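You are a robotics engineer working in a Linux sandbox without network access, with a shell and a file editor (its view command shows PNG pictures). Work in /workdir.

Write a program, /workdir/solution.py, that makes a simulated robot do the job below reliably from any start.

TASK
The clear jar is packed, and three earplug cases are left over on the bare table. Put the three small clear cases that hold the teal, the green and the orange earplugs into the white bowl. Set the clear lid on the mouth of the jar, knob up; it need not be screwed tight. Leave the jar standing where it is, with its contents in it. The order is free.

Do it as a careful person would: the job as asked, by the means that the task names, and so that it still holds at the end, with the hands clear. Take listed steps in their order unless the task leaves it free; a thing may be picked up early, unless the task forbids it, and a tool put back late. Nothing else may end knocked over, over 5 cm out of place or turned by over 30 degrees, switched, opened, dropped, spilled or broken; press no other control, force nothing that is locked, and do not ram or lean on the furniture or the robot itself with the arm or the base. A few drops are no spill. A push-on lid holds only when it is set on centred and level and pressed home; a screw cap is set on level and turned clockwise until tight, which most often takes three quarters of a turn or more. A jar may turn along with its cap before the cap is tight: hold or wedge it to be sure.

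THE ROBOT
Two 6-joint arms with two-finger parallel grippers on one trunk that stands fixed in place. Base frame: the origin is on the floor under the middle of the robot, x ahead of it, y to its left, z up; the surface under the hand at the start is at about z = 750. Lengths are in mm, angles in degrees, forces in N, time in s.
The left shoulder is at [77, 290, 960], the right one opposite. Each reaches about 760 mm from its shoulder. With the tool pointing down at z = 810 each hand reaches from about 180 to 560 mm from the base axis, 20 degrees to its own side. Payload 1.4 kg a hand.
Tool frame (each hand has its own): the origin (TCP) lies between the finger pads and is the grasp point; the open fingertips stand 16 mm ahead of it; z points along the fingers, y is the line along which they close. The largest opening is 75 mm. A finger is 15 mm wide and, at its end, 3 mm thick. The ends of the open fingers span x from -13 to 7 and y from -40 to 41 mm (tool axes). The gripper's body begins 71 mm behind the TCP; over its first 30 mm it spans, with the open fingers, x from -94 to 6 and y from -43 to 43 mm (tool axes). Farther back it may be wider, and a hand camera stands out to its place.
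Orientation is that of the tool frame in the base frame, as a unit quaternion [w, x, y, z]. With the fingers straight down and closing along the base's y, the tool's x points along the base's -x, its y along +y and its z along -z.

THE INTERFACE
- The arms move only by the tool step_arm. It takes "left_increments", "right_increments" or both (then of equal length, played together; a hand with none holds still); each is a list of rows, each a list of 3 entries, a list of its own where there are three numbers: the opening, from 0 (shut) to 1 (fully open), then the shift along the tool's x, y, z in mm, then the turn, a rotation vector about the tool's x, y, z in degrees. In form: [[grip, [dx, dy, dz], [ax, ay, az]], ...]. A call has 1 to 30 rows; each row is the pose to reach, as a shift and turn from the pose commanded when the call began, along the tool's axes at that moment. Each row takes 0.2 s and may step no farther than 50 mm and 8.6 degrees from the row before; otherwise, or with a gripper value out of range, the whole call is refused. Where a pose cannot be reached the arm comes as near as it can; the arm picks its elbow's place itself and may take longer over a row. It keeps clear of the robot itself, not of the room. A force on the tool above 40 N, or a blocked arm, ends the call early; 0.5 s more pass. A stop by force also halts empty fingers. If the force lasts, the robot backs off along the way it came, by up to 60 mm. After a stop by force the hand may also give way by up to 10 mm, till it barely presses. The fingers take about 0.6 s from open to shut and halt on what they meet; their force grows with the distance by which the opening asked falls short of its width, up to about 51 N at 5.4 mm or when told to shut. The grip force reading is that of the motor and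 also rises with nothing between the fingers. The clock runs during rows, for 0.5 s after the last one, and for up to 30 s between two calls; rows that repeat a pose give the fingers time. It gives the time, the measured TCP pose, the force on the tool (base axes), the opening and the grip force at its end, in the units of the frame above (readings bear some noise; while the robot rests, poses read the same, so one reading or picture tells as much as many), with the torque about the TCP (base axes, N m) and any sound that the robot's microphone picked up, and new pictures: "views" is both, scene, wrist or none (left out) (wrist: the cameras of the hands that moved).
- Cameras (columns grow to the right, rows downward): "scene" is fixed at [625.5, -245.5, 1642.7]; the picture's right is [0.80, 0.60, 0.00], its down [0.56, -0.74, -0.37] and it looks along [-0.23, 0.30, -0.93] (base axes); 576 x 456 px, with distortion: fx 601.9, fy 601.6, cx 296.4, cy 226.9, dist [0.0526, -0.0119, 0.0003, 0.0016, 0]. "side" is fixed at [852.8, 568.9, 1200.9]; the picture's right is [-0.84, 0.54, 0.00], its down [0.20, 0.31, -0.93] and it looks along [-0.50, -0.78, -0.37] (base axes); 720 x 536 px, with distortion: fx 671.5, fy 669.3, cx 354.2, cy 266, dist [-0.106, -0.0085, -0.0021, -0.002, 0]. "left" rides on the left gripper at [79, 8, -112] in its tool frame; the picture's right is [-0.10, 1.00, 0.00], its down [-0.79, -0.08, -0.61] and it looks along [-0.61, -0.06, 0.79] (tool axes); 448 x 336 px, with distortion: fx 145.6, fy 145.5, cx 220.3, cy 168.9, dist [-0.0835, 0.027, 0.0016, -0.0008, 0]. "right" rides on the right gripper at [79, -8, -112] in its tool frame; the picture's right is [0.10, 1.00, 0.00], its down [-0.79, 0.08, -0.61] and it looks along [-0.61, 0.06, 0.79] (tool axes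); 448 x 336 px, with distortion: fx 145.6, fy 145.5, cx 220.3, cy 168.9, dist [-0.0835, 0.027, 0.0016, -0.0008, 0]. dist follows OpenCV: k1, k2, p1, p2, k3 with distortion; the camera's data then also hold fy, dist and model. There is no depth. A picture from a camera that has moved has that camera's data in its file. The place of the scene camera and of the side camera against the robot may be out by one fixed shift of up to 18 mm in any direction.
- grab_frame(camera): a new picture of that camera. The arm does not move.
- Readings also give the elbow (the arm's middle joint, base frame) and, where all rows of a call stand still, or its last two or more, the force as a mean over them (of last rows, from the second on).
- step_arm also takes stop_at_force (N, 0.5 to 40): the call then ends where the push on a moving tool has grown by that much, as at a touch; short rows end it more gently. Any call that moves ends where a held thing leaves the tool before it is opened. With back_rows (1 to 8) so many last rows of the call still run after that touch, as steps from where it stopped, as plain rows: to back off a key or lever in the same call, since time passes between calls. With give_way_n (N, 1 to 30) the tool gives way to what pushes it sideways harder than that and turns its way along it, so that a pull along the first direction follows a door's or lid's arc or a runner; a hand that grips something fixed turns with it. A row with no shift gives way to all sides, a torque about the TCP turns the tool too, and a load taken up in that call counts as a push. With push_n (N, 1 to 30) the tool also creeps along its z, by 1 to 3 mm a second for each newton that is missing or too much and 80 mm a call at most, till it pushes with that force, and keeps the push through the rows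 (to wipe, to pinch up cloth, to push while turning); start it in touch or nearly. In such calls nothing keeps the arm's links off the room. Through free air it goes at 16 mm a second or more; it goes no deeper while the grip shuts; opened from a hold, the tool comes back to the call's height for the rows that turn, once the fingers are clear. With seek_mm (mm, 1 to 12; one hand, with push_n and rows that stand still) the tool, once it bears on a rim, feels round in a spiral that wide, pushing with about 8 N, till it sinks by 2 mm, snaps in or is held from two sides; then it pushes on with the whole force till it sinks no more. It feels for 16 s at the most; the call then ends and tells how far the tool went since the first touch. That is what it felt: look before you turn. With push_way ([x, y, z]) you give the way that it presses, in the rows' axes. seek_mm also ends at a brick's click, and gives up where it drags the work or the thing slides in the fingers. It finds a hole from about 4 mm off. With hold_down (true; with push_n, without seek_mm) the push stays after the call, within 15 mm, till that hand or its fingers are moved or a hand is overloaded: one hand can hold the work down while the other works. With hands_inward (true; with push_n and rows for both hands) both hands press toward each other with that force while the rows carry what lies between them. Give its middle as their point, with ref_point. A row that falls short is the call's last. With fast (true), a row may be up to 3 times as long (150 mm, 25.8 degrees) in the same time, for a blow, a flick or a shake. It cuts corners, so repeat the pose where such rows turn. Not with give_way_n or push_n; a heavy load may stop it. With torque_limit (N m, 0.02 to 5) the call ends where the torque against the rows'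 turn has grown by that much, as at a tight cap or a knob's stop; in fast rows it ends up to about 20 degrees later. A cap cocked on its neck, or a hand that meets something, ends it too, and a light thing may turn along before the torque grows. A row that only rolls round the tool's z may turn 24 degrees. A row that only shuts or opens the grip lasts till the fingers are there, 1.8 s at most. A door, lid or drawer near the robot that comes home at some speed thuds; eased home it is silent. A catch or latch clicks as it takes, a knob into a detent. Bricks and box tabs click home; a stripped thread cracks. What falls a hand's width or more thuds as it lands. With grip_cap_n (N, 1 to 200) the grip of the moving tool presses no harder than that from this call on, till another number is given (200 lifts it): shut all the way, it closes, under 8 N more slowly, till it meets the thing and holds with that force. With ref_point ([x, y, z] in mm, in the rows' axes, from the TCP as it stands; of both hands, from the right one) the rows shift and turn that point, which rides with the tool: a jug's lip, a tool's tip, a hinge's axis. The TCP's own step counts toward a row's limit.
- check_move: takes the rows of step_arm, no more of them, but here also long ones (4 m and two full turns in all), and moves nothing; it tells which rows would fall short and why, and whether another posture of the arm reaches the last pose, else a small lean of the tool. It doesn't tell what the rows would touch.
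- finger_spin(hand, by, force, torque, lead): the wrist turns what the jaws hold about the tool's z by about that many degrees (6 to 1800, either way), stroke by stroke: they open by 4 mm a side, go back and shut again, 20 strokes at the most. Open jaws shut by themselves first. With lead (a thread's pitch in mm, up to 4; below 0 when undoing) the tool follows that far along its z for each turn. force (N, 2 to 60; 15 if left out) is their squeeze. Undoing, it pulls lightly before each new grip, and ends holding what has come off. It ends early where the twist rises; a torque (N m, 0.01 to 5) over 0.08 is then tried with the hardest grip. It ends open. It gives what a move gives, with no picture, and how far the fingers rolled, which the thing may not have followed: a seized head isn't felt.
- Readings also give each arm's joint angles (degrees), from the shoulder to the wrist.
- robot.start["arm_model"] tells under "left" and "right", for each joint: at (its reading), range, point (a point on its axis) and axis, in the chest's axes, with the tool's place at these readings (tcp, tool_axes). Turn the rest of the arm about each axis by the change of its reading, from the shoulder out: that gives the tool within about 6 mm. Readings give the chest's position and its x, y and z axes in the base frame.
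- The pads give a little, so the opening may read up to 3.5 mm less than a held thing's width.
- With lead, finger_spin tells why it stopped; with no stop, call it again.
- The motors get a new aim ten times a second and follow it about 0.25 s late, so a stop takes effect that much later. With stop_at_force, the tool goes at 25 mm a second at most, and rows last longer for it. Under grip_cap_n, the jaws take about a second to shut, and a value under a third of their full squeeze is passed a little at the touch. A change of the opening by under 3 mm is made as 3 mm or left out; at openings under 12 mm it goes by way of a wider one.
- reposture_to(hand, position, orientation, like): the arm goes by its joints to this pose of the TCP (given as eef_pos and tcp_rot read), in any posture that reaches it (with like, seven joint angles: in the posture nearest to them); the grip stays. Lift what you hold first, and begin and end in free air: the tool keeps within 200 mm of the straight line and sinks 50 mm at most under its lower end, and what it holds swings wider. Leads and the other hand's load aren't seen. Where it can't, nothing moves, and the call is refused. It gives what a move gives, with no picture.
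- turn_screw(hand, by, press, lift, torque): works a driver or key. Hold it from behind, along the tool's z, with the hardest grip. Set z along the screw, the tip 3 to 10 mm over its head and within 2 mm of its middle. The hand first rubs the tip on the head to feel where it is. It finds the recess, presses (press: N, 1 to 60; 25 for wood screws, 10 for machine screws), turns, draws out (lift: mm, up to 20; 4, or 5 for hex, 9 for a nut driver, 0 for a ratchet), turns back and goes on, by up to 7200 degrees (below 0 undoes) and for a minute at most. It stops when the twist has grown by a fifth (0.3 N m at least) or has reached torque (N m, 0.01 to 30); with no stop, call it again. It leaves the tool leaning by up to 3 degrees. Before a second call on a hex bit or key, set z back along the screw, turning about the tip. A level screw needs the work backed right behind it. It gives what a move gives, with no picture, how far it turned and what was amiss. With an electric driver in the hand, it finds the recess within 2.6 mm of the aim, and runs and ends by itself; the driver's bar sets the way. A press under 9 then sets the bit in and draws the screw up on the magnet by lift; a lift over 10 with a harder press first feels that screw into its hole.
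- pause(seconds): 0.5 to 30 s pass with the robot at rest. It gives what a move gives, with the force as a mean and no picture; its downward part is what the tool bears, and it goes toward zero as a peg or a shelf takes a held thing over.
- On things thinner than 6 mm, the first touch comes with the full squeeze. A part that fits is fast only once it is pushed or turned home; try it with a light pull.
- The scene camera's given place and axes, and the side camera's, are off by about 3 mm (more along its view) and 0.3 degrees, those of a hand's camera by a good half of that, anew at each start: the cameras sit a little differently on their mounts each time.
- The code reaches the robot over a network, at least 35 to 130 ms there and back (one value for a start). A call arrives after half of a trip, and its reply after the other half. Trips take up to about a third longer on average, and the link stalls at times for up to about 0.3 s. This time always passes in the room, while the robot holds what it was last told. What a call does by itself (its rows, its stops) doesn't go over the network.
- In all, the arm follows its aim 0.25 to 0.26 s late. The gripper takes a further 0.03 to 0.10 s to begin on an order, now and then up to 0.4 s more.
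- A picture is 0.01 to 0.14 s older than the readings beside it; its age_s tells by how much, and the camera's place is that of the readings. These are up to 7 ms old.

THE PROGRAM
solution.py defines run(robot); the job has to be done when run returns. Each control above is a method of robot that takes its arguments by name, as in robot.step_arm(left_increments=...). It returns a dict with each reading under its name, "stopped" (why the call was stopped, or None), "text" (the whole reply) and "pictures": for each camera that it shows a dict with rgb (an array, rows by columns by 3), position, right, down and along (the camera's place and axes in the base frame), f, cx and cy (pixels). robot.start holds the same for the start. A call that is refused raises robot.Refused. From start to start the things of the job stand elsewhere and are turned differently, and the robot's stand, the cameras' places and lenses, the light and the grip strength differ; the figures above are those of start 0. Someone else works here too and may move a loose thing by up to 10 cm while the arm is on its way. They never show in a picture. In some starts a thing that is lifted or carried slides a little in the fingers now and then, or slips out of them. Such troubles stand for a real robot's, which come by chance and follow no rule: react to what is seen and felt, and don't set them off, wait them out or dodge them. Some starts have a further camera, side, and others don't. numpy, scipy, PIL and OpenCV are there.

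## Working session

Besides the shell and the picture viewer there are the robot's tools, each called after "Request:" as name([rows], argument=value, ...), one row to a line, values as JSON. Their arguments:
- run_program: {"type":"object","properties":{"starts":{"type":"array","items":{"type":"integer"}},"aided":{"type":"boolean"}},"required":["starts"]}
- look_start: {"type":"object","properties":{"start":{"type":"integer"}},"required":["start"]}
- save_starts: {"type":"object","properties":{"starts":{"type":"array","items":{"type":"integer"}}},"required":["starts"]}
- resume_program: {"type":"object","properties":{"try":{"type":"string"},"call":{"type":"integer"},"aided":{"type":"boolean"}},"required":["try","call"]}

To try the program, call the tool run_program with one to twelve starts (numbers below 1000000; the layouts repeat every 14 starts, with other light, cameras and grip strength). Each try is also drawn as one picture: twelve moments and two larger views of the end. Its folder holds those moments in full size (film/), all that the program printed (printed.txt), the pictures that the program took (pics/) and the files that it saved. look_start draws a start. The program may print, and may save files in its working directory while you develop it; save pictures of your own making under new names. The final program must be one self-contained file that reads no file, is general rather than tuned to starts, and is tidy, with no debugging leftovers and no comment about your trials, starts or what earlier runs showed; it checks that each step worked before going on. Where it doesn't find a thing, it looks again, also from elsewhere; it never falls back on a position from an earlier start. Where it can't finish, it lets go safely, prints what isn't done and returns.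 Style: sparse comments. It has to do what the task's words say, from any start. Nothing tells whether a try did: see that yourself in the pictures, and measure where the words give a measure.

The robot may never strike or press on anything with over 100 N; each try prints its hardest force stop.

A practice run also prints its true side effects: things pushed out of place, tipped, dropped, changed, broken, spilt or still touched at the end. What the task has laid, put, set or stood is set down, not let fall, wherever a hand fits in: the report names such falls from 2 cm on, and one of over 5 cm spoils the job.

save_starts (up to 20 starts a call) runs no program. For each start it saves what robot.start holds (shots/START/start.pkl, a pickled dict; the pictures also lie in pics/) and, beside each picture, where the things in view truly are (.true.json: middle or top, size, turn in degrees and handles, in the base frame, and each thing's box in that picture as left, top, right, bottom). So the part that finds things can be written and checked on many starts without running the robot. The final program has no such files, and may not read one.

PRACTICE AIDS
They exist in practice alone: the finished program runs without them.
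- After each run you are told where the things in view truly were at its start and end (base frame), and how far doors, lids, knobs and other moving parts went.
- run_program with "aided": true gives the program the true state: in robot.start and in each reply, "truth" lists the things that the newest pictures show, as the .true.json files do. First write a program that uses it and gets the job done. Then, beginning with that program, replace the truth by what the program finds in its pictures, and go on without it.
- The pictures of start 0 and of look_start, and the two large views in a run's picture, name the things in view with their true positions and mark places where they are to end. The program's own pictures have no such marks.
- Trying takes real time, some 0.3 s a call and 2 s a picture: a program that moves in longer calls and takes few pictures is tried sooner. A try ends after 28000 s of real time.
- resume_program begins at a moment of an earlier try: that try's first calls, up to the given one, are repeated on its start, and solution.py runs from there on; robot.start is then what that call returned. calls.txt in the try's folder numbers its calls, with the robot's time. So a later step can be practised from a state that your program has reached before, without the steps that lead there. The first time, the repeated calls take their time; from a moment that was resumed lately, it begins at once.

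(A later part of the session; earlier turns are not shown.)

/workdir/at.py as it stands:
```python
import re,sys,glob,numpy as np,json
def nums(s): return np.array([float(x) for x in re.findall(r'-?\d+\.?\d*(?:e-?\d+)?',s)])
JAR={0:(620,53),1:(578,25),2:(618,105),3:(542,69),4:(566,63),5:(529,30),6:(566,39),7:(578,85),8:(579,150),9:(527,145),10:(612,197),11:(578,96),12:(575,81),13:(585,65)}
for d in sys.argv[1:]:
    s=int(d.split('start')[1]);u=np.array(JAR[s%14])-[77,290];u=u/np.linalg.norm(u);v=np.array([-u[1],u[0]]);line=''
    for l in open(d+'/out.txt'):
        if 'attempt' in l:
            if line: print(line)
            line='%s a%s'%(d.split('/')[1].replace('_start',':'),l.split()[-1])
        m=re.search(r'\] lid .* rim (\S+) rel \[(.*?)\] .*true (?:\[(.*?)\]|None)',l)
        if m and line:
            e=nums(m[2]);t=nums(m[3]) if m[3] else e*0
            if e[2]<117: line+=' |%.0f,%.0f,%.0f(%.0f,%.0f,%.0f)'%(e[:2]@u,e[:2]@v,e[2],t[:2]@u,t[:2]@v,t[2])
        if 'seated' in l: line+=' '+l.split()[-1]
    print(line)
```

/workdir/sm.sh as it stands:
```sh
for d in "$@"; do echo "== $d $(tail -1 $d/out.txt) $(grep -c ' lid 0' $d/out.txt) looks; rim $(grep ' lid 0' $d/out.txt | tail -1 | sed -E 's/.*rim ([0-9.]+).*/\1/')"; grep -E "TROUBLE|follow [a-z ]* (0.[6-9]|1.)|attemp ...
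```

Request:
run_program(starts=[300,312,313,314,315,316,317,318,319,320,321,322])

```text
start 300: the program ran to its end; ended at 391 s after 156 calls; force stops 0; side effects: none; picture: runs/024_start300/film.png
truly, at the start (base frame, mm): earplug case middle [433.0, 13.0, 755.0], turned -150.0 degrees; bowl middle [532.0, -135.0, 773.0], turned 150.0 degrees; earplug case middle [404.0, -58.0, 755.0], turned 108.0 degrees; earplug case middle [303.0, 4.0, 755.0], turned 160.0 degrees; jar lid middle [410.0, 120.0, 772.0], turned 180.0 degrees; knobbed jar middle [566.0, 39.0, 800.0], turned -97.0 degrees; case lid middle [303.0, 4.0, 765.0], turned to -0.0 degrees (shut 0.0, open 170.0); earplug middle [296.0, 5.0, 757.0], turned -107.0 degrees; earplug middle [310.0, 2.0, 757.0], turned 73.0 degrees; case lid middle [404.0, -58.0, 765.0], turned to -0.0 degrees (shut 0.0, open 170.0); case lid middle [433.0, 13.0, 765.0], turned to -0.0 degrees (shut 0.0, open 170.0); earplug middle [407.0, -64.0, 757.0], turned 22.0 degrees; earplug middle [401.0, -52.0, 757.0], turned -159.0 degrees; earplug middle [428.0, 9.0, 757.0], turned -57.0 degrees; earplug middle [439.0, 17.0, 757.0], turned 123.0 degrees; case lid middle [566.0, 39.0, 785.0], turned to -0.0 degrees (shut 0.0, open 170.0)
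truly, at the end (base frame, mm): earplug case middle [520.0, -139.0, 764.0], turned -72.0 degrees; bowl middle [532.0, -135.0, 773.0], turned 150.0 degrees; earplug case middle [557.0, -129.0, 768.0], turned 108.0 degrees; earplug case middle [518.0, -141.0, 782.0], turned 107.0 degrees; jar lid middle [570.0, 35.0, 863.0], turned -177.0 degrees; knobbed jar middle [570.0, 35.0, 800.0], turned -87.0 degrees; case lid middle [519.0, -140.0, 792.0], turned to -0.0 degrees (shut 0.0, open 170.0); earplug middle [521.0, -147.0, 784.0], turned 20.0 degrees; earplug middle [515.0, -134.0, 784.0], turned -160.0 degrees; case lid middle [521.0, -139.0, 774.0], turned to -0.0 degrees (shut 0.0, open 170.0); earplug middle [522.0, -146.0, 766.0], turned 19.0 degrees; earplug middle [517.0, -133.0, 766.0], turned -161.0 degrees; case lid middle [553.0, -130.0, 778.0], turned to -0.0 degrees (shut 0.0, open 170.0); earplug middle [556.0, -137.0, 769.0], turned 19.0 degrees; earplug middle [552.0, -124.0, 769.0], turned -161.0 degrees
truly, parts that move: case lid turns from 0 (shut) to 170 (open) degrees: -0 at the start, -0 to -0 on the way, -0 at the end; case lid turns from 0 (shut) to 170 (open) degrees: -0 at the start, -0 to -0 on the way, -0 at the end; case lid turns from 0 (shut) to 170 (open) degrees: -0 at the start, -0 to -0 on the way, -0 at the end; case lid turns from 0 (shut) to 170 (open) degrees: -0 at the start, -0 to -0 on the way, -0 at the end; case lid turns from 0 (shut) to 170 (open) degrees: -0 at the start, -0 to -0 on the way, -0 at the end; case lid turns from 0 (shut) to 170 (open) degrees: -0 at the start, -0 to -0 on the way, -0 at the end; case lid turns from 0 (shut) to 170 (open) degrees: -0 at the start, -0 to -0 on the way, -0 at the end; case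 lid turns from 0 (shut) to 170 (open) degrees: -0 at the start, -0 to -0 on the way, -0 at the end
Done: the three cases are in the bowl and the lid is on the jar.

start 312: the program ran to its end; ended at 387 s after 154 calls; force stops 0; side effects: none; picture: runs/024_start312/film.png
truly, at the start (base frame, mm): earplug case middle [403.0, -27.0, 755.0], turned -34.0 degrees; bowl middle [615.0, -267.0, 773.0], turned -14.0 degrees; earplug case middle [406.0, -158.0, 755.0], turned 98.0 degrees; earplug case middle [308.0, -67.0, 755.0], turned 17.0 degrees; jar lid middle [410.0, 70.0, 772.0], turned 180.0 degrees; knobbed jar middle [566.0, 63.0, 800.0], turned -35.0 degrees; case lid middle [308.0, -67.0, 765.0], turned to -0.0 degrees (shut 0.0, open 170.0); earplug middle [302.0, -70.0, 757.0], turned -70.0 degrees; case lid middle [406.0, -158.0, 765.0], turned to -0.0 degrees (shut 0.0, open 170.0); earplug middle [314.0, -64.0, 757.0], turned 110.0 degrees; earplug middle [404.0, -152.0, 757.0], turned -169.0 degrees; earplug middle [408.0, -165.0, 757.0], turned 11.0 degrees; case lid middle [403.0, -27.0, 765.0], turned to -0.0 degrees (shut 0.0, open 170.0); earplug middle [397.0, -24.0, 757.0], turned -121.0 degrees; earplug middle [409.0, -30.0, 757.0], turned 59.0 degrees; earplug middle [559.0, 66.0, 777.0]
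truly, at the end (base frame, mm): earplug case middle [602.0, -270.0, 764.0], turned -86.0 degrees; bowl middle [615.0, -267.0, 773.0], turned -14.0 degrees; earplug case middle [642.0, -267.0, 768.0], turned 94.0 degrees; earplug case middle [633.0, -268.0, 785.0], turned -86.0 degrees; jar lid middle [574.0, 63.0, 863.0], turned -171.0 degrees; knobbed jar middle [574.0, 63.0, 800.0], turned -28.0 degrees; case lid middle [603.0, 442.0, 769.0], turned to -0.0 degrees (shut 0.0, open 170.0); case lid middle [603.0, -270.0, 775.0], turned to -0.0 degrees (shut 0.0, open 170.0); earplug middle [602.0, -276.0, 766.0], turned 11.0 degrees; earplug middle [601.0, -263.0, 767.0], turned -171.0 degrees; spare case middle [603.0, 442.0, 759.0], turned -96.0 degrees; case lid middle [629.0, -268.0, 795.0], turned to -0.0 degrees (shut 0.0, open 170.0); case lid middle [604.0, 522.0, 769.0], turned to -0.0 degrees (shut 0.0, open 170.0)
truly, parts that move: case lid turns from 0 (shut) to 170 (open) degrees: -0 at the start, -0 to -0 on the way, -0 at the end; case lid turns from 0 (shut) to 170 (open) degrees: -0 at the start, -0 to -0 on the way, -0 at the end; case lid turns from 0 (shut) to 170 (open) degrees: -0 at the start, -0 to -0 on the way, -0 at the end; case lid turns from 0 (shut) to 170 (open) degrees: -0 at the start, -0 to -0 on the way, -0 at the end; case lid turns from 0 (shut) to 170 (open) degrees: -0 at the start, -0 to -0 on the way, -0 at the end; case lid turns from 0 (shut) to 170 (open) degrees: -0 at the start, -0 to -0 on the way, -0 at the end; case lid turns from 0 (shut) to 170 (open) degrees: -0 at the start, -0 to -0 on the way, -0 at the end; case lid turns from 0 (shut) to 170 (open) degrees: -0 at the start, -0 to -0 on the way, -0 at the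 end
Done: the three cases are in the bowl and the lid is on the jar.

start 313: the program ran to its end; ended at 473 s after 217 calls; force stops 0; side effects: none; picture: runs/024_start313/film.png
truly, at the start (base frame, mm): earplug case middle [360.0, -28.0, 755.0], turned 21.0 degrees; bowl middle [510.0, -187.0, 773.0], turned -110.0 degrees; earplug case middle [318.0, -110.0, 755.0], turned -134.0 degrees; earplug case middle [250.0, -30.0, 755.0], turned 104.0 degrees; jar lid middle [360.0, 70.0, 772.0], turned 180.0 degrees; knobbed jar middle [529.0, 30.0, 800.0], turned 60.0 degrees; case lid middle [250.0, -30.0, 765.0], turned to -0.0 degrees (shut 0.0, open 170.0); earplug middle [248.0, -24.0, 757.0], turned -163.0 degrees; earplug middle [252.0, -36.0, 757.0], turned 17.0 degrees; case lid middle [318.0, -110.0, 765.0], turned to -0.0 degrees (shut 0.0, open 170.0); case lid middle [360.0, -28.0, 765.0], turned to -0.0 degrees (shut 0.0, open 170.0); earplug middle [314.0, -115.0, 757.0], turned -41.0 degrees; earplug middle [354.0, -32.0, 757.0], turned -66.0 degrees; earplug middle [322.0, -105.0, 757.0], turned 139.0 degrees; earplug middle [366.0, -25.0, 757.0], turned 114.0 degrees; case lid middle [529.0, 30.0, 785.0], turned to -0.0 degrees (shut 0.0, open 170.0)
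truly, at the end (base frame, mm): earplug case middle [499.0, -190.0, 762.0], turned -77.0 degrees; bowl middle [510.0, -187.0, 773.0], turned -110.0 degrees; earplug case middle [537.0, -182.0, 768.0], turned -77.0 degrees; earplug case middle [501.0, -189.0, 780.0], turned 12.0 degrees; jar lid middle [535.0, 27.0, 863.0], turned -173.0 degrees; knobbed jar middle [535.0, 27.0, 800.0], turned 64.0 degrees; earplug middle [495.0, -191.0, 782.0], turned -75.0 degrees; case lid middle [501.0, -189.0, 790.0], turned to -0.0 degrees (shut 0.0, open 170.0); case lid middle [499.0, -190.0, 772.0], turned to -0.0 degrees (shut 0.0, open 170.0); earplug middle [508.0, -187.0, 782.0], turned 105.0 degrees; earplug middle [501.0, -195.0, 764.0], turned 18.0 degrees; earplug middle [496.0, -182.0, 764.0], turned -163.0 degrees; case lid middle [533.0, -183.0, 778.0], turned to -0.0 degrees (shut 0.0, open 170.0); earplug middle [535.0, -188.0, 769.0], turned 16.0 degrees; earplug middle [532.0, -175.0, 769.0], turned -156.0 degrees; sorting tray middle [580.0, 480.0, 761.0], turned -88.0 degrees
truly, parts that move: case lid turns from 0 (shut) to 170 (open) degrees: -0 at the start, -0 to -0 on the way, -0 at the end; case lid turns from 0 (shut) to 170 (open) degrees: -0 at the start, -0 to -0 on the way, -0 at the end; case lid turns from 0 (shut) to 170 (open) degrees: -0 at the start, -0 to -0 on the way, -0 at the end; case lid turns from 0 (shut) to 170 (open) degrees: -0 at the start, -0 to -0 on the way, -0 at the end; case lid turns from 0 (shut) to 170 (open) degrees: -0 at the start, -0 to -0 on the way, -0 at the end; case lid turns from 0 (shut) to 170 (open) degrees: -0 at the start, -0 to -0 on the way, -0 at the end; case lid turns from 0 (shut) to 170 (open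) degrees: -0 at the start, -0 to -0 on the way, -0 at the end; case lid turns from 0 (shut) to 170 (open) degrees: -0 at the start, -0 to -0 on the way, -0 at the end
Beginning again: the right arm stopped: stopped in row 9 (right hand): the held thing left the tool; the commanded pose is now the measured one.
Beginning again: the right arm stopped: out of reach.
Beginning again: the right arm stopped: out of reach.
Done: the three cases are in the bowl and the lid is on the jar.

start 314: the program ran to its end; ended at 376 s after 150 calls; force stops 0; side effects: none; picture: runs/024_start314/film.png
truly, at the start (base frame, mm): earplug case middle [433.0, 13.0, 755.0], turned -150.0 degrees; bowl middle [532.0, -135.0, 773.0], turned 150.0 degrees; earplug case middle [404.0, -58.0, 755.0], turned 108.0 degrees; earplug case middle [303.0, 4.0, 755.0], turned 160.0 degrees; jar lid middle [410.0, 120.0, 772.0], turned 180.0 degrees; knobbed jar middle [566.0, 39.0, 800.0], turned -97.0 degrees; case lid middle [303.0, 4.0, 765.0], turned to -0.0 degrees (shut 0.0, open 170.0); earplug middle [296.0, 5.0, 757.0], turned -107.0 degrees; earplug middle [310.0, 2.0, 757.0], turned 73.0 degrees; case lid middle [433.0, 13.0, 765.0], turned to -0.0 degrees (shut 0.0, open 170.0); earplug middle [428.0, 9.0, 757.0], turned -57.0 degrees; earplug middle [439.0, 17.0, 757.0], turned 123.0 degrees; case lid middle [404.0, -58.0, 765.0], turned to -0.0 degrees (shut 0.0, open 170.0); earplug middle [407.0, -64.0, 757.0], turned 22.0 degrees; earplug middle [401.0, -52.0, 757.0], turned -159.0 degrees; case lid middle [566.0, 39.0, 785.0], turned to -0.0 degrees (shut 0.0, open 170.0)
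truly, at the end (base frame, mm): earplug case middle [519.0, -140.0, 765.0], turned -68.0 degrees; bowl middle [532.0, -135.0, 773.0], turned 150.0 degrees; earplug case middle [556.0, -127.0, 768.0], turned 106.0 degrees; earplug case middle [513.0, -129.0, 783.0], turned 107.0 degrees; jar lid middle [567.0, 37.0, 863.0], turned -178.0 degrees; knobbed jar middle [567.0, 37.0, 800.0], turned -95.0 degrees; case lid middle [515.0, -128.0, 793.0], turned to -0.0 degrees (shut 0.0, open 170.0); earplug middle [517.0, -137.0, 785.0], turned 20.0 degrees; earplug middle [511.0, -124.0, 785.0], turned -160.0 degrees; case lid middle [520.0, -140.0, 775.0], turned to -0.0 degrees (shut 0.0, open 170.0); earplug middle [522.0, -146.0, 767.0], turned 23.0 degrees; earplug middle [516.0, -134.0, 767.0], turned -157.0 degrees; case lid middle [553.0, -129.0, 778.0], turned to -0.0 degrees (shut 0.0, open 170.0); earplug middle [555.0, -135.0, 769.0], turned 18.0 degrees; earplug middle [551.0, -123.0, 769.0], turned -162.0 degrees; case lid middle [603.0, 492.0, 769.0], turned to -0.0 degrees (shut 0.0, open 170.0)
truly, parts that move: case lid turns from 0 (shut) to 170 (open) degrees: -0 at the start, -0 to -0 on the way, -0 at the end; case lid turns from 0 (shut) to 170 (open) degrees: -0 at the start, -0 to -0 on the way, -0 at the end; case lid turns from 0 (shut) to 170 (open) degrees: -0 at the start, -0 to -0 on the way, -0 at the end; case lid turns from 0 (shut) to 170 (open) degrees: -0 at the start, -0 to -0 on the way, -0 at the end; case lid turns from 0 (shut) to 170 (open) degrees: -0 at the start, -0 to -0 on the way, -0 at the end; case lid turns from 0 (shut) to 170 (open) degrees: -0 at the start, -0 to -0 on the way, -0 at the end; case lid turns from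 0 (shut) to 170 (open) degrees: -0 at the start, -0 to -0 on the way, -0 at the end; case lid turns from 0 (shut) to 170 (open) degrees: -0 at the start, -0 to -0 on the way, -0 at the end
Done: the three cases are in the bowl and the lid is on the jar.

start 315: the program ran to its end; ended at 407 s after 160 calls; force stops 0; side effects: none; picture: runs/024_start315/film.png
truly, at the start (base frame, mm): earplug case middle [442.0, 2.0, 755.0], turned 45.0 degrees; bowl middle [646.0, -168.0, 773.0], turned -160.0 degrees; earplug case middle [403.0, -56.0, 755.0], turned 78.0 degrees; earplug case middle [293.0, 16.0, 755.0], turned 117.0 degrees; jar lid middle [410.0, 120.0, 772.0], turned 180.0 degrees; knobbed jar middle [578.0, 85.0, 800.0], turned -178.0 degrees; case lid middle [293.0, 16.0, 765.0], turned to -0.0 degrees (shut 0.0, open 170.0); earplug middle [289.0, 22.0, 757.0], turned -150.0 degrees; case lid middle [403.0, -56.0, 765.0], turned to -0.0 degrees (shut 0.0, open 170.0); earplug middle [402.0, -63.0, 757.0], turned -9.0 degrees; earplug middle [297.0, 10.0, 757.0], turned 30.0 degrees; earplug middle [404.0, -49.0, 757.0], turned 171.0 degrees; case lid middle [442.0, 2.0, 765.0], turned to -0.0 degrees (shut 0.0, open 170.0); earplug middle [438.0, -4.0, 757.0], turned -42.0 degrees; earplug middle [446.0, 7.0, 757.0], turned 138.0 degrees; earplug middle [571.0, 84.0, 777.0]
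truly, at the end (base frame, mm): earplug case middle [653.0, -163.0, 762.0], turned 111.0 degrees; bowl middle [644.0, -169.0, 773.0], turned -156.0 degrees; earplug case middle [629.0, -176.0, 772.0], turned 114.0 degrees; earplug case middle [651.0, -191.0, 779.0], turned 106.0 degrees; jar lid middle [582.0, 83.0, 863.0], turned -175.0 degrees; knobbed jar middle [582.0, 83.0, 800.0], turned -173.0 degrees; case lid middle [603.0, 492.0, 769.0], turned to -0.0 degrees (shut 0.0, open 170.0); ceiling light switch middle [-21.0, -497.0, 1302.0], turned to 6.0 degrees (shut -6.0, open 6.0); spare case middle [603.0, 492.0, 759.0], turned -96.0 degrees
truly, parts that move: case lid turns from 0 (shut) to 170 (open) degrees: -0 at the start, -0 to -0 on the way, -0 at the end; case lid turns from 0 (shut) to 170 (open) degrees: -0 at the start, -0 to -0 on the way, -0 at the end; case lid turns from 0 (shut) to 170 (open) degrees: -0 at the start, -0 to -0 on the way, -0 at the end; case lid turns from 0 (shut) to 170 (open) degrees: -0 at the start, -0 to -0 on the way, -0 at the end; case lid turns from 0 (shut) to 170 (open) degrees: -0 at the start, -0 to -0 on the way, -0 at the end; case lid turns from 0 (shut) to 170 (open) degrees: 0 at the start, 0 to 0 on the way, 0 at the end; case lid turns from 0 (shut) to 170 (open) degrees: 0 at the start, 0 to 0 on the way, 0 at the end; case lid turns from 0 (shut) to 170 (open) degrees: -0 at the start, -0 to -0 on the way, -0 at the end
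Done: the three cases are in the bowl and the lid is on the jar.

start 316: the program ran to its end; ended at 524 s after 196 calls; force stops 0; side effects: none; picture: runs/024_start316/film.png
truly, at the start (base frame, mm): earplug case middle [447.0, 79.0, 755.0], turned 120.0 degrees; bowl middle [553.0, -31.0, 773.0], turned -178.0 degrees; earplug case middle [435.0, -33.0, 755.0], turned -115.0 degrees; earplug case middle [318.0, 46.0, 755.0], turned 163.0 degrees; jar lid middle [410.0, 170.0, 772.0], turned 180.0 degrees; knobbed jar middle [579.0, 150.0, 800.0], turned 95.0 degrees; case lid middle [318.0, 46.0, 765.0], turned to -0.0 degrees (shut 0.0, open 170.0); earplug middle [311.0, 47.0, 757.0], turned -104.0 degrees; earplug middle [325.0, 45.0, 757.0], turned 76.0 degrees; case lid middle [435.0, -33.0, 765.0], turned to -0.0 degrees (shut 0.0, open 170.0); earplug middle [433.0, -40.0, 757.0], turned -22.0 degrees; earplug middle [437.0, -27.0, 757.0], turned 158.0 degrees; case lid middle [447.0, 79.0, 765.0], turned to -0.0 degrees (shut 0.0, open 170.0); earplug middle [443.0, 84.0, 757.0], turned -147.0 degrees; earplug middle [452.0, 73.0, 757.0], turned 33.0 degrees; case lid middle [579.0, 150.0, 785.0], turned to -0.0 degrees (shut 0.0, open 170.0)
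truly, at the end (base frame, mm): earplug case middle [543.0, -37.0, 762.0], turned 118.0 degrees; bowl middle [553.0, -32.0, 773.0], turned -177.0 degrees; earplug case middle [578.0, -19.0, 769.0], turned -62.0 degrees; earplug case middle [538.0, -44.0, 780.0], turned 118.0 degrees; jar lid middle [595.0, 137.0, 863.0], turned -174.0 degrees; knobbed jar middle [595.0, 137.0, 800.0], turned 109.0 degrees; case lid middle [538.0, -44.0, 790.0], turned to -0.0 degrees (shut 0.0, open 170.0); earplug middle [540.0, -48.0, 782.0], turned 31.0 degrees; earplug middle [533.0, -36.0, 782.0], turned -150.0 degrees; ceiling light switch middle [-21.0, -447.0, 1302.0], turned to 6.0 degrees (shut -6.0, open 6.0); case lid middle [543.0, -37.0, 773.0], turned to -0.0 degrees (shut 0.0, open 170.0); earplug middle [547.0, -44.0, 764.0], turned 30.0 degrees
truly, parts that move: case lid turns from 0 (shut) to 170 (open) degrees: -0 at the start, -0 to -0 on the way, -0 at the end; case lid turns from 0 (shut) to 170 (open) degrees: -0 at the start, -0 to -0 on the way, -0 at the end; case lid turns from 0 (shut) to 170 (open) degrees: -0 at the start, -0 to -0 on the way, -0 at the end; case lid turns from 0 (shut) to 170 (open) degrees: -0 at the start, -0 to -0 on the way, -0 at the end; ceiling light switch turns from -6 (shut) to 6 (open) degrees: 6 at the start, 6 to 6 on the way, 6 at the end; case lid turns from 0 (shut) to 170 (open) degrees: -0 at the start, -0 to -0 on the way, -0 at the end; case lid turns from 0 (shut) to 170 (open) degrees: -0 at the start, -0 to -0 on the way, -0 at the end; case lid turns from 0 (shut) to 170 (open) degrees: -0 at the start, -0 to -0 on the way, -0 at the end
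Done: the three cases are in the bowl and the lid is on the jar.

start 317: the program ran to its end; ended at 393 s after 157 calls; force stops 0; side effects: none; picture: runs/024_start317/film.png
truly, at the start (base frame, mm): earplug case middle [349.0, 77.0, 755.0], turned -4.0 degrees; bowl middle [532.0, -106.0, 773.0], turned 118.0 degrees; earplug case middle [323.0, -14.0, 755.0], turned -165.0 degrees; earplug case middle [263.0, 45.0, 755.0], turned 3.0 degrees; jar lid middle [360.0, 170.0, 772.0], turned 180.0 degrees; knobbed jar middle [527.0, 145.0, 800.0], turned -87.0 degrees; case lid middle [349.0, 77.0, 765.0], turned to -0.0 degrees (shut 0.0, open 170.0); earplug middle [342.0, 76.0, 757.0], turned -91.0 degrees; case lid middle [263.0, 45.0, 765.0], turned to -0.0 degrees (shut 0.0, open 170.0); earplug middle [356.0, 77.0, 757.0], turned 90.0 degrees; earplug middle [270.0, 46.0, 757.0], turned 96.0 degrees; earplug middle [256.0, 44.0, 757.0], turned -84.0 degrees; case lid middle [323.0, -14.0, 765.0], turned to -0.0 degrees (shut 0.0, open 170.0); earplug middle [317.0, -17.0, 757.0], turned -72.0 degrees; earplug middle [329.0, -12.0, 757.0], turned 108.0 degrees; case lid middle [527.0, 145.0, 785.0], turned to -0.0 degrees (shut 0.0, open 170.0)
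truly, at the end (base frame, mm): earplug case middle [522.0, -112.0, 762.0], turned -66.0 degrees; bowl middle [532.0, -106.0, 773.0], turned 118.0 degrees; earplug case middle [556.0, -95.0, 768.0], turned 115.0 degrees; earplug case middle [518.0, -114.0, 780.0], turned -70.0 degrees; jar lid middle [529.0, 141.0, 863.0], turned -172.0 degrees; knobbed jar middle [529.0, 141.0, 800.0], turned -69.0 degrees; case lid middle [518.0, -114.0, 790.0], turned to -0.0 degrees (shut 0.0, open 170.0); earplug middle [520.0, -119.0, 782.0], turned 22.0 degrees; earplug middle [514.0, -106.0, 782.0], turned -158.0 degrees; case lid middle [522.0, -112.0, 772.0], turned to -0.0 degrees (shut 0.0, open 170.0); earplug middle [521.0, -116.0, 764.0], turned 24.0 degrees; earplug middle [516.0, -105.0, 764.0], turned -156.0 degrees; case lid middle [553.0, 542.0, 769.0], turned to -0.0 degrees (shut 0.0, open 170.0); spare case middle [553.0, 542.0, 759.0], turned -96.0 degrees; earplug middle [524.0, 146.0, 777.0]; case lid middle [527.0, 141.0, 785.0], turned to -0.0 degrees (shut 0.0, open 170.0)
truly, parts that move: case lid turns from 0 (shut) to 170 (open) degrees: -0 at the start, -0 to -0 on the way, -0 at the end; case lid turns from 0 (shut) to 170 (open) degrees: -0 at the start, -0 to -0 on the way, -0 at the end; case lid turns from 0 (shut) to 170 (open) degrees: -0 at the start, -0 to -0 on the way, -0 at the end; case lid turns from 0 (shut) to 170 (open) degrees: -0 at the start, -0 to -0 on the way, -0 at the end; case lid turns from 0 (shut) to 170 (open) degrees: -0 at the start, -0 to -0 on the way, -0 at the end; case lid turns from 0 (shut) to 170 (open) degrees: -0 at the start, -0 to -0 on the way, -0 at the end; case lid turns from 0 (shut) to 170 (open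) degrees: -0 at the start, -0 to -0 on the way, -0 at the end; case lid turns from 0 (shut) to 170 (open) degrees: -0 at the start, -0 to -0 on the way, -0 at the end
Done: the three cases are in the bowl and the lid is on the jar.

start 318: the program ran to its end; ended at 391 s after 154 calls; force stops 0; side effects: none; picture: runs/024_start318/film.png
truly, at the start (base frame, mm): earplug case middle [382.0, 102.0, 755.0], turned 88.0 degrees; bowl middle [603.0, -133.0, 773.0], turned 93.0 degrees; earplug case middle [409.0, -27.0, 755.0], turned 141.0 degrees; earplug case middle [333.0, 45.0, 755.0], turned -153.0 degrees; jar lid middle [460.0, 170.0, 772.0], turned 180.0 degrees; knobbed jar middle [612.0, 197.0, 800.0], turned -121.0 degrees; case lid middle [382.0, 102.0, 765.0], turned to -0.0 degrees (shut 0.0, open 170.0); earplug middle [382.0, 108.0, 757.0], turned -179.0 degrees; case lid middle [333.0, 45.0, 765.0], turned to -0.0 degrees (shut 0.0, open 170.0); earplug middle [383.0, 95.0, 757.0], turned 1.0 degrees; earplug middle [327.0, 41.0, 757.0], turned -60.0 degrees; earplug middle [339.0, 49.0, 757.0], turned 120.0 degrees; case lid middle [409.0, -27.0, 765.0], turned to -0.0 degrees (shut 0.0, open 170.0); earplug middle [403.0, -24.0, 757.0], turned -126.0 degrees; earplug middle [415.0, -31.0, 757.0], turned 55.0 degrees; case lid middle [612.0, 197.0, 785.0], turned to -0.0 degrees (shut 0.0, open 170.0)
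truly, at the end (base frame, mm): earplug case middle [581.0, -142.0, 767.0], turned 108.0 degrees; bowl middle [603.0, -133.0, 773.0], turned 93.0 degrees; earplug case middle [623.0, -129.0, 766.0], turned 105.0 degrees; earplug case middle [617.0, -132.0, 783.0], turned 105.0 degrees; jar lid middle [622.0, 194.0, 863.0], turned -172.0 degrees; knobbed jar middle [622.0, 194.0, 800.0], turned -122.0 degrees; case lid middle [585.0, -141.0, 777.0], turned to -0.0 degrees (shut 0.0, open 170.0); earplug middle [587.0, -147.0, 768.0], turned 19.0 degrees; earplug middle [583.0, -135.0, 768.0], turned -161.0 degrees
truly, parts that move: case lid turns from 0 (shut) to 170 (open) degrees: -0 at the start, -0 to -0 on the way, -0 at the end; case lid turns from 0 (shut) to 170 (open) degrees: -0 at the start, -0 to -0 on the way, -0 at the end; case lid turns from 0 (shut) to 170 (open) degrees: -0 at the start, -0 to -0 on the way, -0 at the end; case lid turns from 0 (shut) to 170 (open) degrees: -0 at the start, -0 to -0 on the way, -0 at the end; case lid turns from 0 (shut) to 170 (open) degrees: -0 at the start, -0 to -0 on the way, -0 at the end; case lid turns from 0 (shut) to 170 (open) degrees: -0 at the start, -0 to -0 on the way, -0 at the end; case lid turns from 0 (shut) to 170 (open) degrees: -0 at the start, -0 to -0 on the way, -0 at the end; case lid turns from 0 (shut) to 170 (open) degrees: -0 at the start, -0 to -0 on the way, -0 at the end
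Done: the three cases are in the bowl and the lid is on the jar.

start 319: the program ran to its end; ended at 402 s after 155 calls; force stops 0; side effects: none; picture: runs/024_start319/film.png
truly, at the start (base frame, mm): earplug case middle [451.0, -26.0, 755.0], turned -133.0 degrees; bowl middle [669.0, -140.0, 773.0], turned -169.0 degrees; earplug case middle [419.0, -114.0, 755.0], turned -142.0 degrees; earplug case middle [294.0, 19.0, 755.0], turned -118.0 degrees; jar lid middle [410.0, 70.0, 772.0], turned 180.0 degrees; knobbed jar middle [578.0, 96.0, 800.0], turned 173.0 degrees; case lid middle [419.0, -114.0, 765.0], turned to -0.0 degrees (shut 0.0, open 170.0); earplug middle [414.0, -119.0, 757.0], turned -49.0 degrees; case lid middle [294.0, 19.0, 765.0], turned to -0.0 degrees (shut 0.0, open 170.0); earplug middle [424.0, -109.0, 757.0], turned 131.0 degrees; earplug middle [296.0, 25.0, 757.0], turned 155.0 degrees; earplug middle [291.0, 12.0, 757.0], turned -25.0 degrees; case lid middle [451.0, -26.0, 765.0], turned to -0.0 degrees (shut 0.0, open 170.0); earplug middle [447.0, -31.0, 757.0], turned -40.0 degrees; earplug middle [455.0, -20.0, 757.0], turned 140.0 degrees; earplug middle [570.0, 95.0, 777.0]
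truly, at the end (base frame, mm): earplug case middle [690.0, -132.0, 768.0], turned -71.0 degrees; bowl middle [668.0, -141.0, 773.0], turned -166.0 degrees; earplug case middle [664.0, -150.0, 771.0], turned -71.0 degrees; earplug case middle [643.0, -149.0, 779.0], turned -72.0 degrees; jar lid middle [584.0, 92.0, 863.0], turned -167.0 degrees; knobbed jar middle [584.0, 92.0, 800.0], turned 172.0 degrees; case lid middle [603.0, 442.0, 769.0], turned to -0.0 degrees (shut 0.0, open 170.0); spare case middle [603.0, 442.0, 759.0], turned -96.0 degrees
truly, parts that move: case lid turns from 0 (shut) to 170 (open) degrees: -0 at the start, -0 to -0 on the way, -0 at the end; case lid turns from 0 (shut) to 170 (open) degrees: -0 at the start, -0 to -0 on the way, -0 at the end; case lid turns from 0 (shut) to 170 (open) degrees: -0 at the start, -0 to -0 on the way, -0 at the end; case lid turns from 0 (shut) to 170 (open) degrees: -0 at the start, -0 to -0 on the way, -0 at the end; case lid turns from 0 (shut) to 170 (open) degrees: -0 at the start, -0 to -0 on the way, -0 at the end; case lid turns from 0 (shut) to 170 (open) degrees: -0 at the start, -0 to -0 on the way, -0 at the end; case lid turns from 0 (shut) to 170 (open) degrees: -0 at the start, -0 to -0 on the way, -0 at the end; case lid turns from 0 (shut) to 170 (open) degrees: -0 at the start, -0 to -0 on the way, -0 at the end
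Done: the three cases are in the bowl and the lid is on the jar.

start 320: the program ran to its end; ended at 407 s after 162 calls; force stops 0; side effects: none; picture: runs/024_start320/film.png
truly, at the start (base frame, mm): earplug case middle [450.0, 27.0, 755.0], turned 138.0 degrees; bowl middle [570.0, -201.0, 773.0], turned -112.0 degrees; earplug case middle [410.0, -60.0, 755.0], turned -85.0 degrees; earplug case middle [324.0, 5.0, 755.0], turned 90.0 degrees; jar lid middle [410.0, 120.0, 772.0], turned 180.0 degrees; knobbed jar middle [575.0, 81.0, 800.0], turned -102.0 degrees; case lid middle [324.0, 5.0, 765.0], turned to -0.0 degrees (shut 0.0, open 170.0); earplug middle [323.0, 12.0, 757.0], turned -177.0 degrees; earplug middle [325.0, -2.0, 757.0], turned 3.0 degrees; case lid middle [410.0, -60.0, 765.0], turned to -0.0 degrees (shut 0.0, open 170.0); earplug middle [411.0, -67.0, 757.0], turned 8.0 degrees; earplug middle [409.0, -53.0, 757.0], turned -172.0 degrees; case lid middle [450.0, 27.0, 765.0], turned to -0.0 degrees (shut 0.0, open 170.0); earplug middle [445.0, 31.0, 757.0], turned -129.0 degrees; earplug middle [456.0, 23.0, 757.0], turned 51.0 degrees; case lid middle [575.0, 81.0, 785.0], turned to -0.0 degrees (shut 0.0, open 170.0)
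truly, at the end (base frame, mm): earplug case middle [552.0, -204.0, 773.0], turned 103.0 degrees; bowl middle [570.0, -201.0, 773.0], turned -111.0 degrees; earplug case middle [585.0, -200.0, 765.0], turned -77.0 degrees; earplug case middle [582.0, -177.0, 780.0], turned 96.0 degrees; jar lid middle [581.0, 81.0, 863.0], turned -176.0 degrees; knobbed jar middle [581.0, 81.0, 800.0], turned -99.0 degrees; case lid middle [547.0, -205.0, 782.0], turned to -0.0 degrees (shut 0.0, open 170.0); earplug middle [551.0, -214.0, 774.0], turned 13.0 degrees; earplug middle [548.0, -200.0, 774.0], turned -165.0 degrees; case lid middle [579.0, -172.0, 788.0], turned to -0.0 degrees (shut 0.0, open 170.0); earplug middle [580.0, -177.0, 782.0], turned 11.0 degrees; case lid middle [583.0, -200.0, 775.0], turned to -0.0 degrees (shut 0.0, open 170.0); earplug middle [580.0, -196.0, 766.0], turned -151.0 degrees; earplug middle [586.0, -207.0, 767.0], turned 25.0 degrees; earplug middle [578.0, -169.0, 775.0], turned -168.0 degrees; case lid middle [603.0, 492.0, 769.0], turned to -0.0 degrees (shut 0.0, open 170.0)
truly, parts that move: case lid turns from 0 (shut) to 170 (open) degrees: -0 at the start, -0 to -0 on the way, -0 at the end; case lid turns from 0 (shut) to 170 (open) degrees: -0 at the start, -0 to -0 on the way, -0 at the end; case lid turns from 0 (shut) to 170 (open) degrees: -0 at the start, -0 to -0 on the way, -0 at the end; case lid turns from 0 (shut) to 170 (open) degrees: -0 at the start, -0 to -0 on the way, -0 at the end; case lid turns from 0 (shut) to 170 (open) degrees: -0 at the start, -0 to -0 on the way, -0 at the end; case lid turns from 0 (shut) to 170 (open) degrees: -0 at the start, -0 to -0 on the way, -0 at the end; case lid turns from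 0 (shut) to 170 (open) degrees: -0 at the start, -0 to -0 on the way, -0 at the end; case lid turns from 0 (shut) to 170 (open) degrees: -0 at the start, -0 to -0 on the way, -0 at the end
Done: the three cases are in the bowl and the lid is on the jar.

start 321: the program ran to its end; ended at 372 s after 150 calls; force stops 0; side effects: none; picture: runs/024_start321/film.png
truly, at the start (base frame, mm): earplug case middle [376.0, -31.0, 755.0], turned -89.0 degrees; bowl middle [578.0, -225.0, 773.0], turned 60.0 degrees; earplug case middle [386.0, -115.0, 755.0], turned 18.0 degrees; earplug case middle [292.0, -20.0, 755.0], turned -158.0 degrees; jar lid middle [410.0, 70.0, 772.0], turned 180.0 degrees; knobbed jar middle [585.0, 65.0, 800.0], turned 162.0 degrees; case lid middle [386.0, -115.0, 765.0], turned to -0.0 degrees (shut 0.0, open 170.0); case lid middle [292.0, -20.0, 765.0], turned to -0.0 degrees (shut 0.0, open 170.0); earplug middle [380.0, -118.0, 757.0], turned -69.0 degrees; earplug middle [392.0, -112.0, 757.0], turned 111.0 degrees; earplug middle [298.0, -17.0, 757.0], turned 116.0 degrees; earplug middle [286.0, -23.0, 757.0], turned -65.0 degrees; case lid middle [376.0, -31.0, 765.0], turned to -0.0 degrees (shut 0.0, open 170.0); earplug middle [377.0, -38.0, 757.0], turned 4.0 degrees; earplug middle [375.0, -24.0, 757.0], turned -176.0 degrees; earplug middle [578.0, 66.0, 777.0]
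truly, at the end (base frame, mm): earplug case middle [568.0, -227.0, 762.0], turned -82.0 degrees; bowl middle [578.0, -225.0, 773.0], turned 60.0 degrees; earplug case middle [605.0, -223.0, 768.0], turned 98.0 degrees; earplug case middle [559.0, -230.0, 780.0], turned 99.0 degrees; jar lid middle [587.0, 62.0, 863.0], turned -171.0 degrees; knobbed jar middle [587.0, 62.0, 800.0], turned 165.0 degrees; case lid middle [559.0, -230.0, 790.0], turned to -0.0 degrees (shut 0.0, open 170.0); earplug middle [561.0, -238.0, 782.0], turned 12.0 degrees; earplug middle [557.0, -225.0, 782.0], turned -167.0 degrees; case lid middle [567.0, -228.0, 772.0], turned to -0.0 degrees (shut 0.0, open 170.0); earplug middle [566.0, -233.0, 764.0], turned 12.0 degrees; earplug middle [563.0, -220.0, 764.0], turned -169.0 degrees; case lid middle [601.0, -224.0, 778.0], turned to -0.0 degrees (shut 0.0, open 170.0); earplug middle [602.0, -229.0, 769.0], turned 9.0 degrees; earplug middle [600.0, -216.0, 769.0], turned -170.0 degrees; case lid middle [603.0, 442.0, 769.0], turned to -0.0 degrees (shut 0.0, open 170.0)
truly, parts that move: case lid turns from 0 (shut) to 170 (open) degrees: -0 at the start, -0 to -0 on the way, -0 at the end; case lid turns from 0 (shut) to 170 (open) degrees: -0 at the start, -0 to -0 on the way, -0 at the end; case lid turns from 0 (shut) to 170 (open) degrees: -0 at the start, -0 to -0 on the way, -0 at the end; case lid turns from 0 (shut) to 170 (open) degrees: -0 at the start, -0 to -0 on the way, -0 at the end; case lid turns from 0 (shut) to 170 (open) degrees: -0 at the start, -0 to -0 on the way, -0 at the end; case lid turns from 0 (shut) to 170 (open) degrees: -0 at the start, -0 to -0 on the way, -0 at the end; case lid turns from 0 (shut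) to 170 (open) degrees: -0 at the start, -0 to -0 on the way, -0 at the end; case lid turns from 0 (shut) to 170 (open) degrees: -0 at the start, -0 to -0 on the way, -0 at the end
Done: the three cases are in the bowl and the lid is on the jar.

start 322: the program ran to its end; ended at 430 s after 158 calls; force stops 0; side effects: none; picture: runs/024_start322/film.png
truly, at the start (base frame, mm): earplug case middle [456.0, 34.0, 755.0], turned -19.0 degrees; bowl middle [654.0, -113.0, 773.0], turned 10.0 degrees; earplug case middle [459.0, -67.0, 755.0], turned 125.0 degrees; earplug case middle [374.0, 14.0, 755.0], turned -106.0 degrees; jar lid middle [460.0, 120.0, 772.0], turned 180.0 degrees; knobbed jar middle [620.0, 53.0, 800.0], turned -12.0 degrees; case lid middle [374.0, 14.0, 765.0], turned to -0.0 degrees (shut 0.0, open 170.0); earplug middle [375.0, 21.0, 757.0], turned 167.0 degrees; earplug middle [373.0, 7.0, 757.0], turned -13.0 degrees; case lid middle [459.0, -67.0, 765.0], turned to -0.0 degrees (shut 0.0, open 170.0); earplug middle [455.0, -62.0, 757.0], turned -142.0 degrees; earplug middle [464.0, -72.0, 757.0], turned 38.0 degrees; case lid middle [456.0, 34.0, 765.0], turned to -0.0 degrees (shut 0.0, open 170.0); earplug middle [449.0, 35.0, 757.0], turned -106.0 degrees; earplug middle [462.0, 32.0, 757.0], turned 74.0 degrees; earplug middle [613.0, 54.0, 777.0]
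truly, at the end (base frame, mm): earplug case middle [646.0, -114.0, 762.0], turned -69.0 degrees; bowl middle [655.0, -110.0, 773.0], turned 12.0 degrees; earplug case middle [681.0, -100.0, 769.0], turned 111.0 degrees; earplug case middle [648.0, -116.0, 780.0], turned -75.0 degrees; jar lid middle [626.0, 51.0, 863.0], turned -179.0 degrees; knobbed jar middle [626.0, 51.0, 800.0], turned -11.0 degrees
truly, parts that move: case lid turns from 0 (shut) to 170 (open) degrees: -0 at the start, -0 to -0 on the way, -0 at the end; case lid turns from 0 (shut) to 170 (open) degrees: -0 at the start, -0 to -0 on the way, -0 at the end; case lid turns from 0 (shut) to 170 (open) degrees: -0 at the start, -0 to -0 on the way, -0 at the end; case lid turns from 0 (shut) to 170 (open) degrees: -0 at the start, -0 to -0 on the way, -0 at the end; case lid turns from 0 (shut) to 170 (open) degrees: -0 at the start, -0 to -0 on the way, -0 at the end; case lid turns from 0 (shut) to 170 (open) degrees: -0 at the start, -0 to -0 on the way, -0 at the end; case lid turns from 0 (shut) to 170 (open) degrees: -0 at the start, -0 to -0 on the way, -0 at the end; case lid turns from 0 (shut) to 170 (open) degrees: -0 at the start, -0 to -0 on the way, -0 at the end
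Done: the three cases are in the bowl and the lid is on the jar.
```

```bash
cd /workdir; sh sm.sh runs/024* | cut -c1-150; grep -c LEEWAY runs/024*/out.txt | grep -v ":0"; python at.py runs/024_start316 | sed -E 's/\(0,0,0\)|\(-?0,-?0,-?0\)//g'; grep -E "^\[|out of reach" runs/024_start313/out.txt | grep -B5 -A22 -m1 "TROUBLE" | cut -c1-230
```

```text
== runs/024_start300 [156] real time 968.2325472831726 8 looks; rim 92.6
== runs/024_start312 [154] real time 967.133008480072 6 looks; rim 91.8
== runs/024_start313 [217] real time 969.5897605419159 8 looks; rim 93.1
[19] TROUBLE the right arm stopped: stopped in row 9 (right hand): the held thing left the tool; the commanded pose is now the measured one
[24] reposture [ 0.3  0.  -0.1 -0.  -0.1 -0. ]
[99] check_move: right hand would fall short: row 4 (row 4: the arm would meet the robot's body; short by 5.0 mm and 0.0 degrees; no clear posture rea
[101] check_move: right hand would fall short: row 4 (row 4: the arm would meet the robot's body; short by 5.0 mm and 0.0 degrees; no clear posture re
[112] TROUBLE the right arm stopped: out of reach
[116] reposture [ 0.2 -0.2 -0.1  0.   0.   0. ]
[129] TROUBLE the right arm stopped: out of reach
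[133] reposture [ 0.3 -0.1 -0.1 -0.1 -0.1 -0. ]
[202] follow jar 0.61 [78.5 60.6  0. ]
== runs/024_start314 [150] real time 903.9229419231415 11 looks; rim 91.7
== runs/024_start315 [160] real time 983.7183303833008 11 looks; rim 91.6
== runs/024_start316 [196] real time 1121.9933428764343 16 looks; rim 94.5
[151] lift off [-0.4  2.4 13.9] [ 2.9 -1.9  0.4] None
[152] attempt 1
[168] seated False
[188] lift off [ 0.1 -0.6 12. ] [ 1.3 -5.  14.2] None
== runs/024_start317 [157] real time 963.0717685222626 7 looks; rim 92.5
== runs/024_start318 [154] real time 1024.7342131137848 8 looks; rim 92.0
== runs/024_start319 [155] real time 1018.7867708206177 7 looks; rim 92.4
== runs/024_start320 [162] real time 983.0628762245178 7 looks; rim 91.6
== runs/024_start321 [150] real time 961.8648197650909 6 looks; rim 90.7
== runs/024_start322 [158] real time 1047.0179343223572 11 looks; rim 92.4
024:316 a0 |-6,2,115 |-5,1,112 |-8,1,99 |-3,1,99 |0,0,99 |3,-1,98 |7,-2,96
024:316 a1 |-8,-2,111 |-7,2,101 |-2,1,99 |-1,0,95 |-1,1,93 |-0,1,92 False |-1,1,90 |-1,1,92
[16] look teal or green case  err [ -4.2 -11.1   0.9  -2.7   0.4   2.9] moved [-0.1  0.5  2.1] {'bow0': 0.0, 'jar1': 0.27, 'lid2': 0.0, 'ora3': 0.9, 'tea4': 0.8, 'tea5': 0.86}
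[17]   move right goal [ 313.6 -114.1  769.3] off [-0.7 -0.3  0.2 -0.2  0.2 -0.1] change [0.08, 2.76, 1.88, -5.51, 0.08, -1.68] lag [0.1, 0.65, 0.27, -0.58, 0.1, -0.29] F [-0.49, 0.08, 2.46]
[18]   grip 0 34.8 27.6
[18] gripped
[19] clock: 50.2
[19] TROUBLE the right arm stopped: stopped in row 9 (right hand): the held thing left the tool; the commanded pose is now the measured one
[19] trouble
[20]   grip 0 0.0 23.2
[21]   move right goal [ 312.5 -114.5  865.6] off [-1.4 -1.7 -1.5 -0.2  0.4  0.1] change [-0.0, -6.97, -6.3, 13.27, -0.0, -0.0] lag [0.03, -0.68, -0.57, 0.18, 0.09, 0.26] F [0.8, -0.74, -2.61]
[23]   move right goal [ 230. -300.  980.] off [-0.5  0.7  0.7 -0.1 -0.2  0.2] change [-32.49, -27.65, 2.15, 27.94, -8.47, -72.66] lag [-0.4, -0.33, 0.22, 0.17, -0.35, -0.25] F [2.38, 1.06, 0.9]
[24] reposture [ 0.3  0.  -0.1 -0.  -0.1 -0. ]
[25] survey bowl 1.0 [ 505.6 -192.2  750. ] 
[25] survey jar 0.91 [524.3  23.5 750. ] 
[25] survey lid 1.0 [356.   62.9 750. ] 
[25] survey orange case 0.87 [247.2 -36.7 750. ] 
[25] survey teal or green case 0.99 [356.6 -34.4 750. ] 
[25] locate teal or green case 0.98 False [ 311.5 -114.4  750. ] 
[25] filled 0 changed 0
[26] grasp [ 309.1 -112.2  769.3] [ 33.4  26.7 123.1  28.1  97.7  75.5] z [  5.9  -5.3 -56.4] cost 11.5 14
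[27] grasp [ 309.1 -112.2  769.3] [ 33.4  26.7 123.1  28.1  97.7  75.5] z [  5.9  -5.3 -56.4] cost 11.5 14
[29]   move right goal [ 309.1 -112.2  869.3] off [ 1.7  0.1 -0.2 -0.  -0.1 -0.1] change [32.88, 26.82, -1.99, -27.47, 8.38, 75.27] lag [0.27, 0.4, -0.2, -0.39, 0.09, 0.16] F [-0.44, -1.35, 0.25]
[30] look teal or green case  err [ -4.6 -12.   -0.7  -2.1   0.1   2.9] moved [ 1.3  0.1 -0.5] {'bow0': 0.91, 'jar1': 0.35, 'lid2': 0.77, 'ora3': 0.94, 'tea4': 0.93, 'tea5': 0.91}
[31] grasp [ 310.4 -112.1  769.3] [ 33.3  26.9 122.8  28.3  97.8  75.9] z [  5.8  -5.4 -56.4] cost 9.6 14
[33]   move right goal [ 310.4 -112.1  817.3] off [-1.2  1.5  0.7  0.2 -0.1  0.4] change [0.27, 6.13, 4.75, -10.15, 0.24, 0.55] lag [-0.05, 0.78, 0.03, -0.24, 0.17, 0.23] F [-0.54, -0.99, 1.61]
[34] look teal or green case  err [ -5.1 -12.2   2.   -2.5  -0.2   2.7] moved [ 0.1 -0.9  0.3] {'bow0': 0.0, 'jar1': 0.13, 'lid2': 0.66, 'ora3': 0.92, 'tea4': 0.86, 'tea5': 0.89}
[35]   move right goal [ 310.4 -113.   791.3] off [-0.2  1.1  0.1  0.2 -0.3 -0.4] change [-0.72, 4.29, 2.07, -6.28, -0.44, -0.76] lag [-0.39, 0.85, -0.17, 0.04, -0.27, -0.75] F [-0.63, 0.75, 1.43]
[36] look teal or green case  err [ -4.2 -11.1   1.4  -2.7   0.5   2.9] moved [0.3 0.3 2. ] {'bow0': 0.0, 'jar1': 0.26, 'lid2': 0.0, 'ora3': 0.9, 'tea4': 0.8, 'tea5': 0.82}
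[37]   move right goal [ 310.7 -112.8  769.3] off [ 1.3 -1.4  0.2 -0.2  0.3 -0.6] change [-0.13, 3.01, 1.83, -5.43, 0.09, -2.36] lag [-0.01, 0.54, 0.51, -0.79, 0.21, -0.42] F [-0.17, 0.44, 2.83]
```

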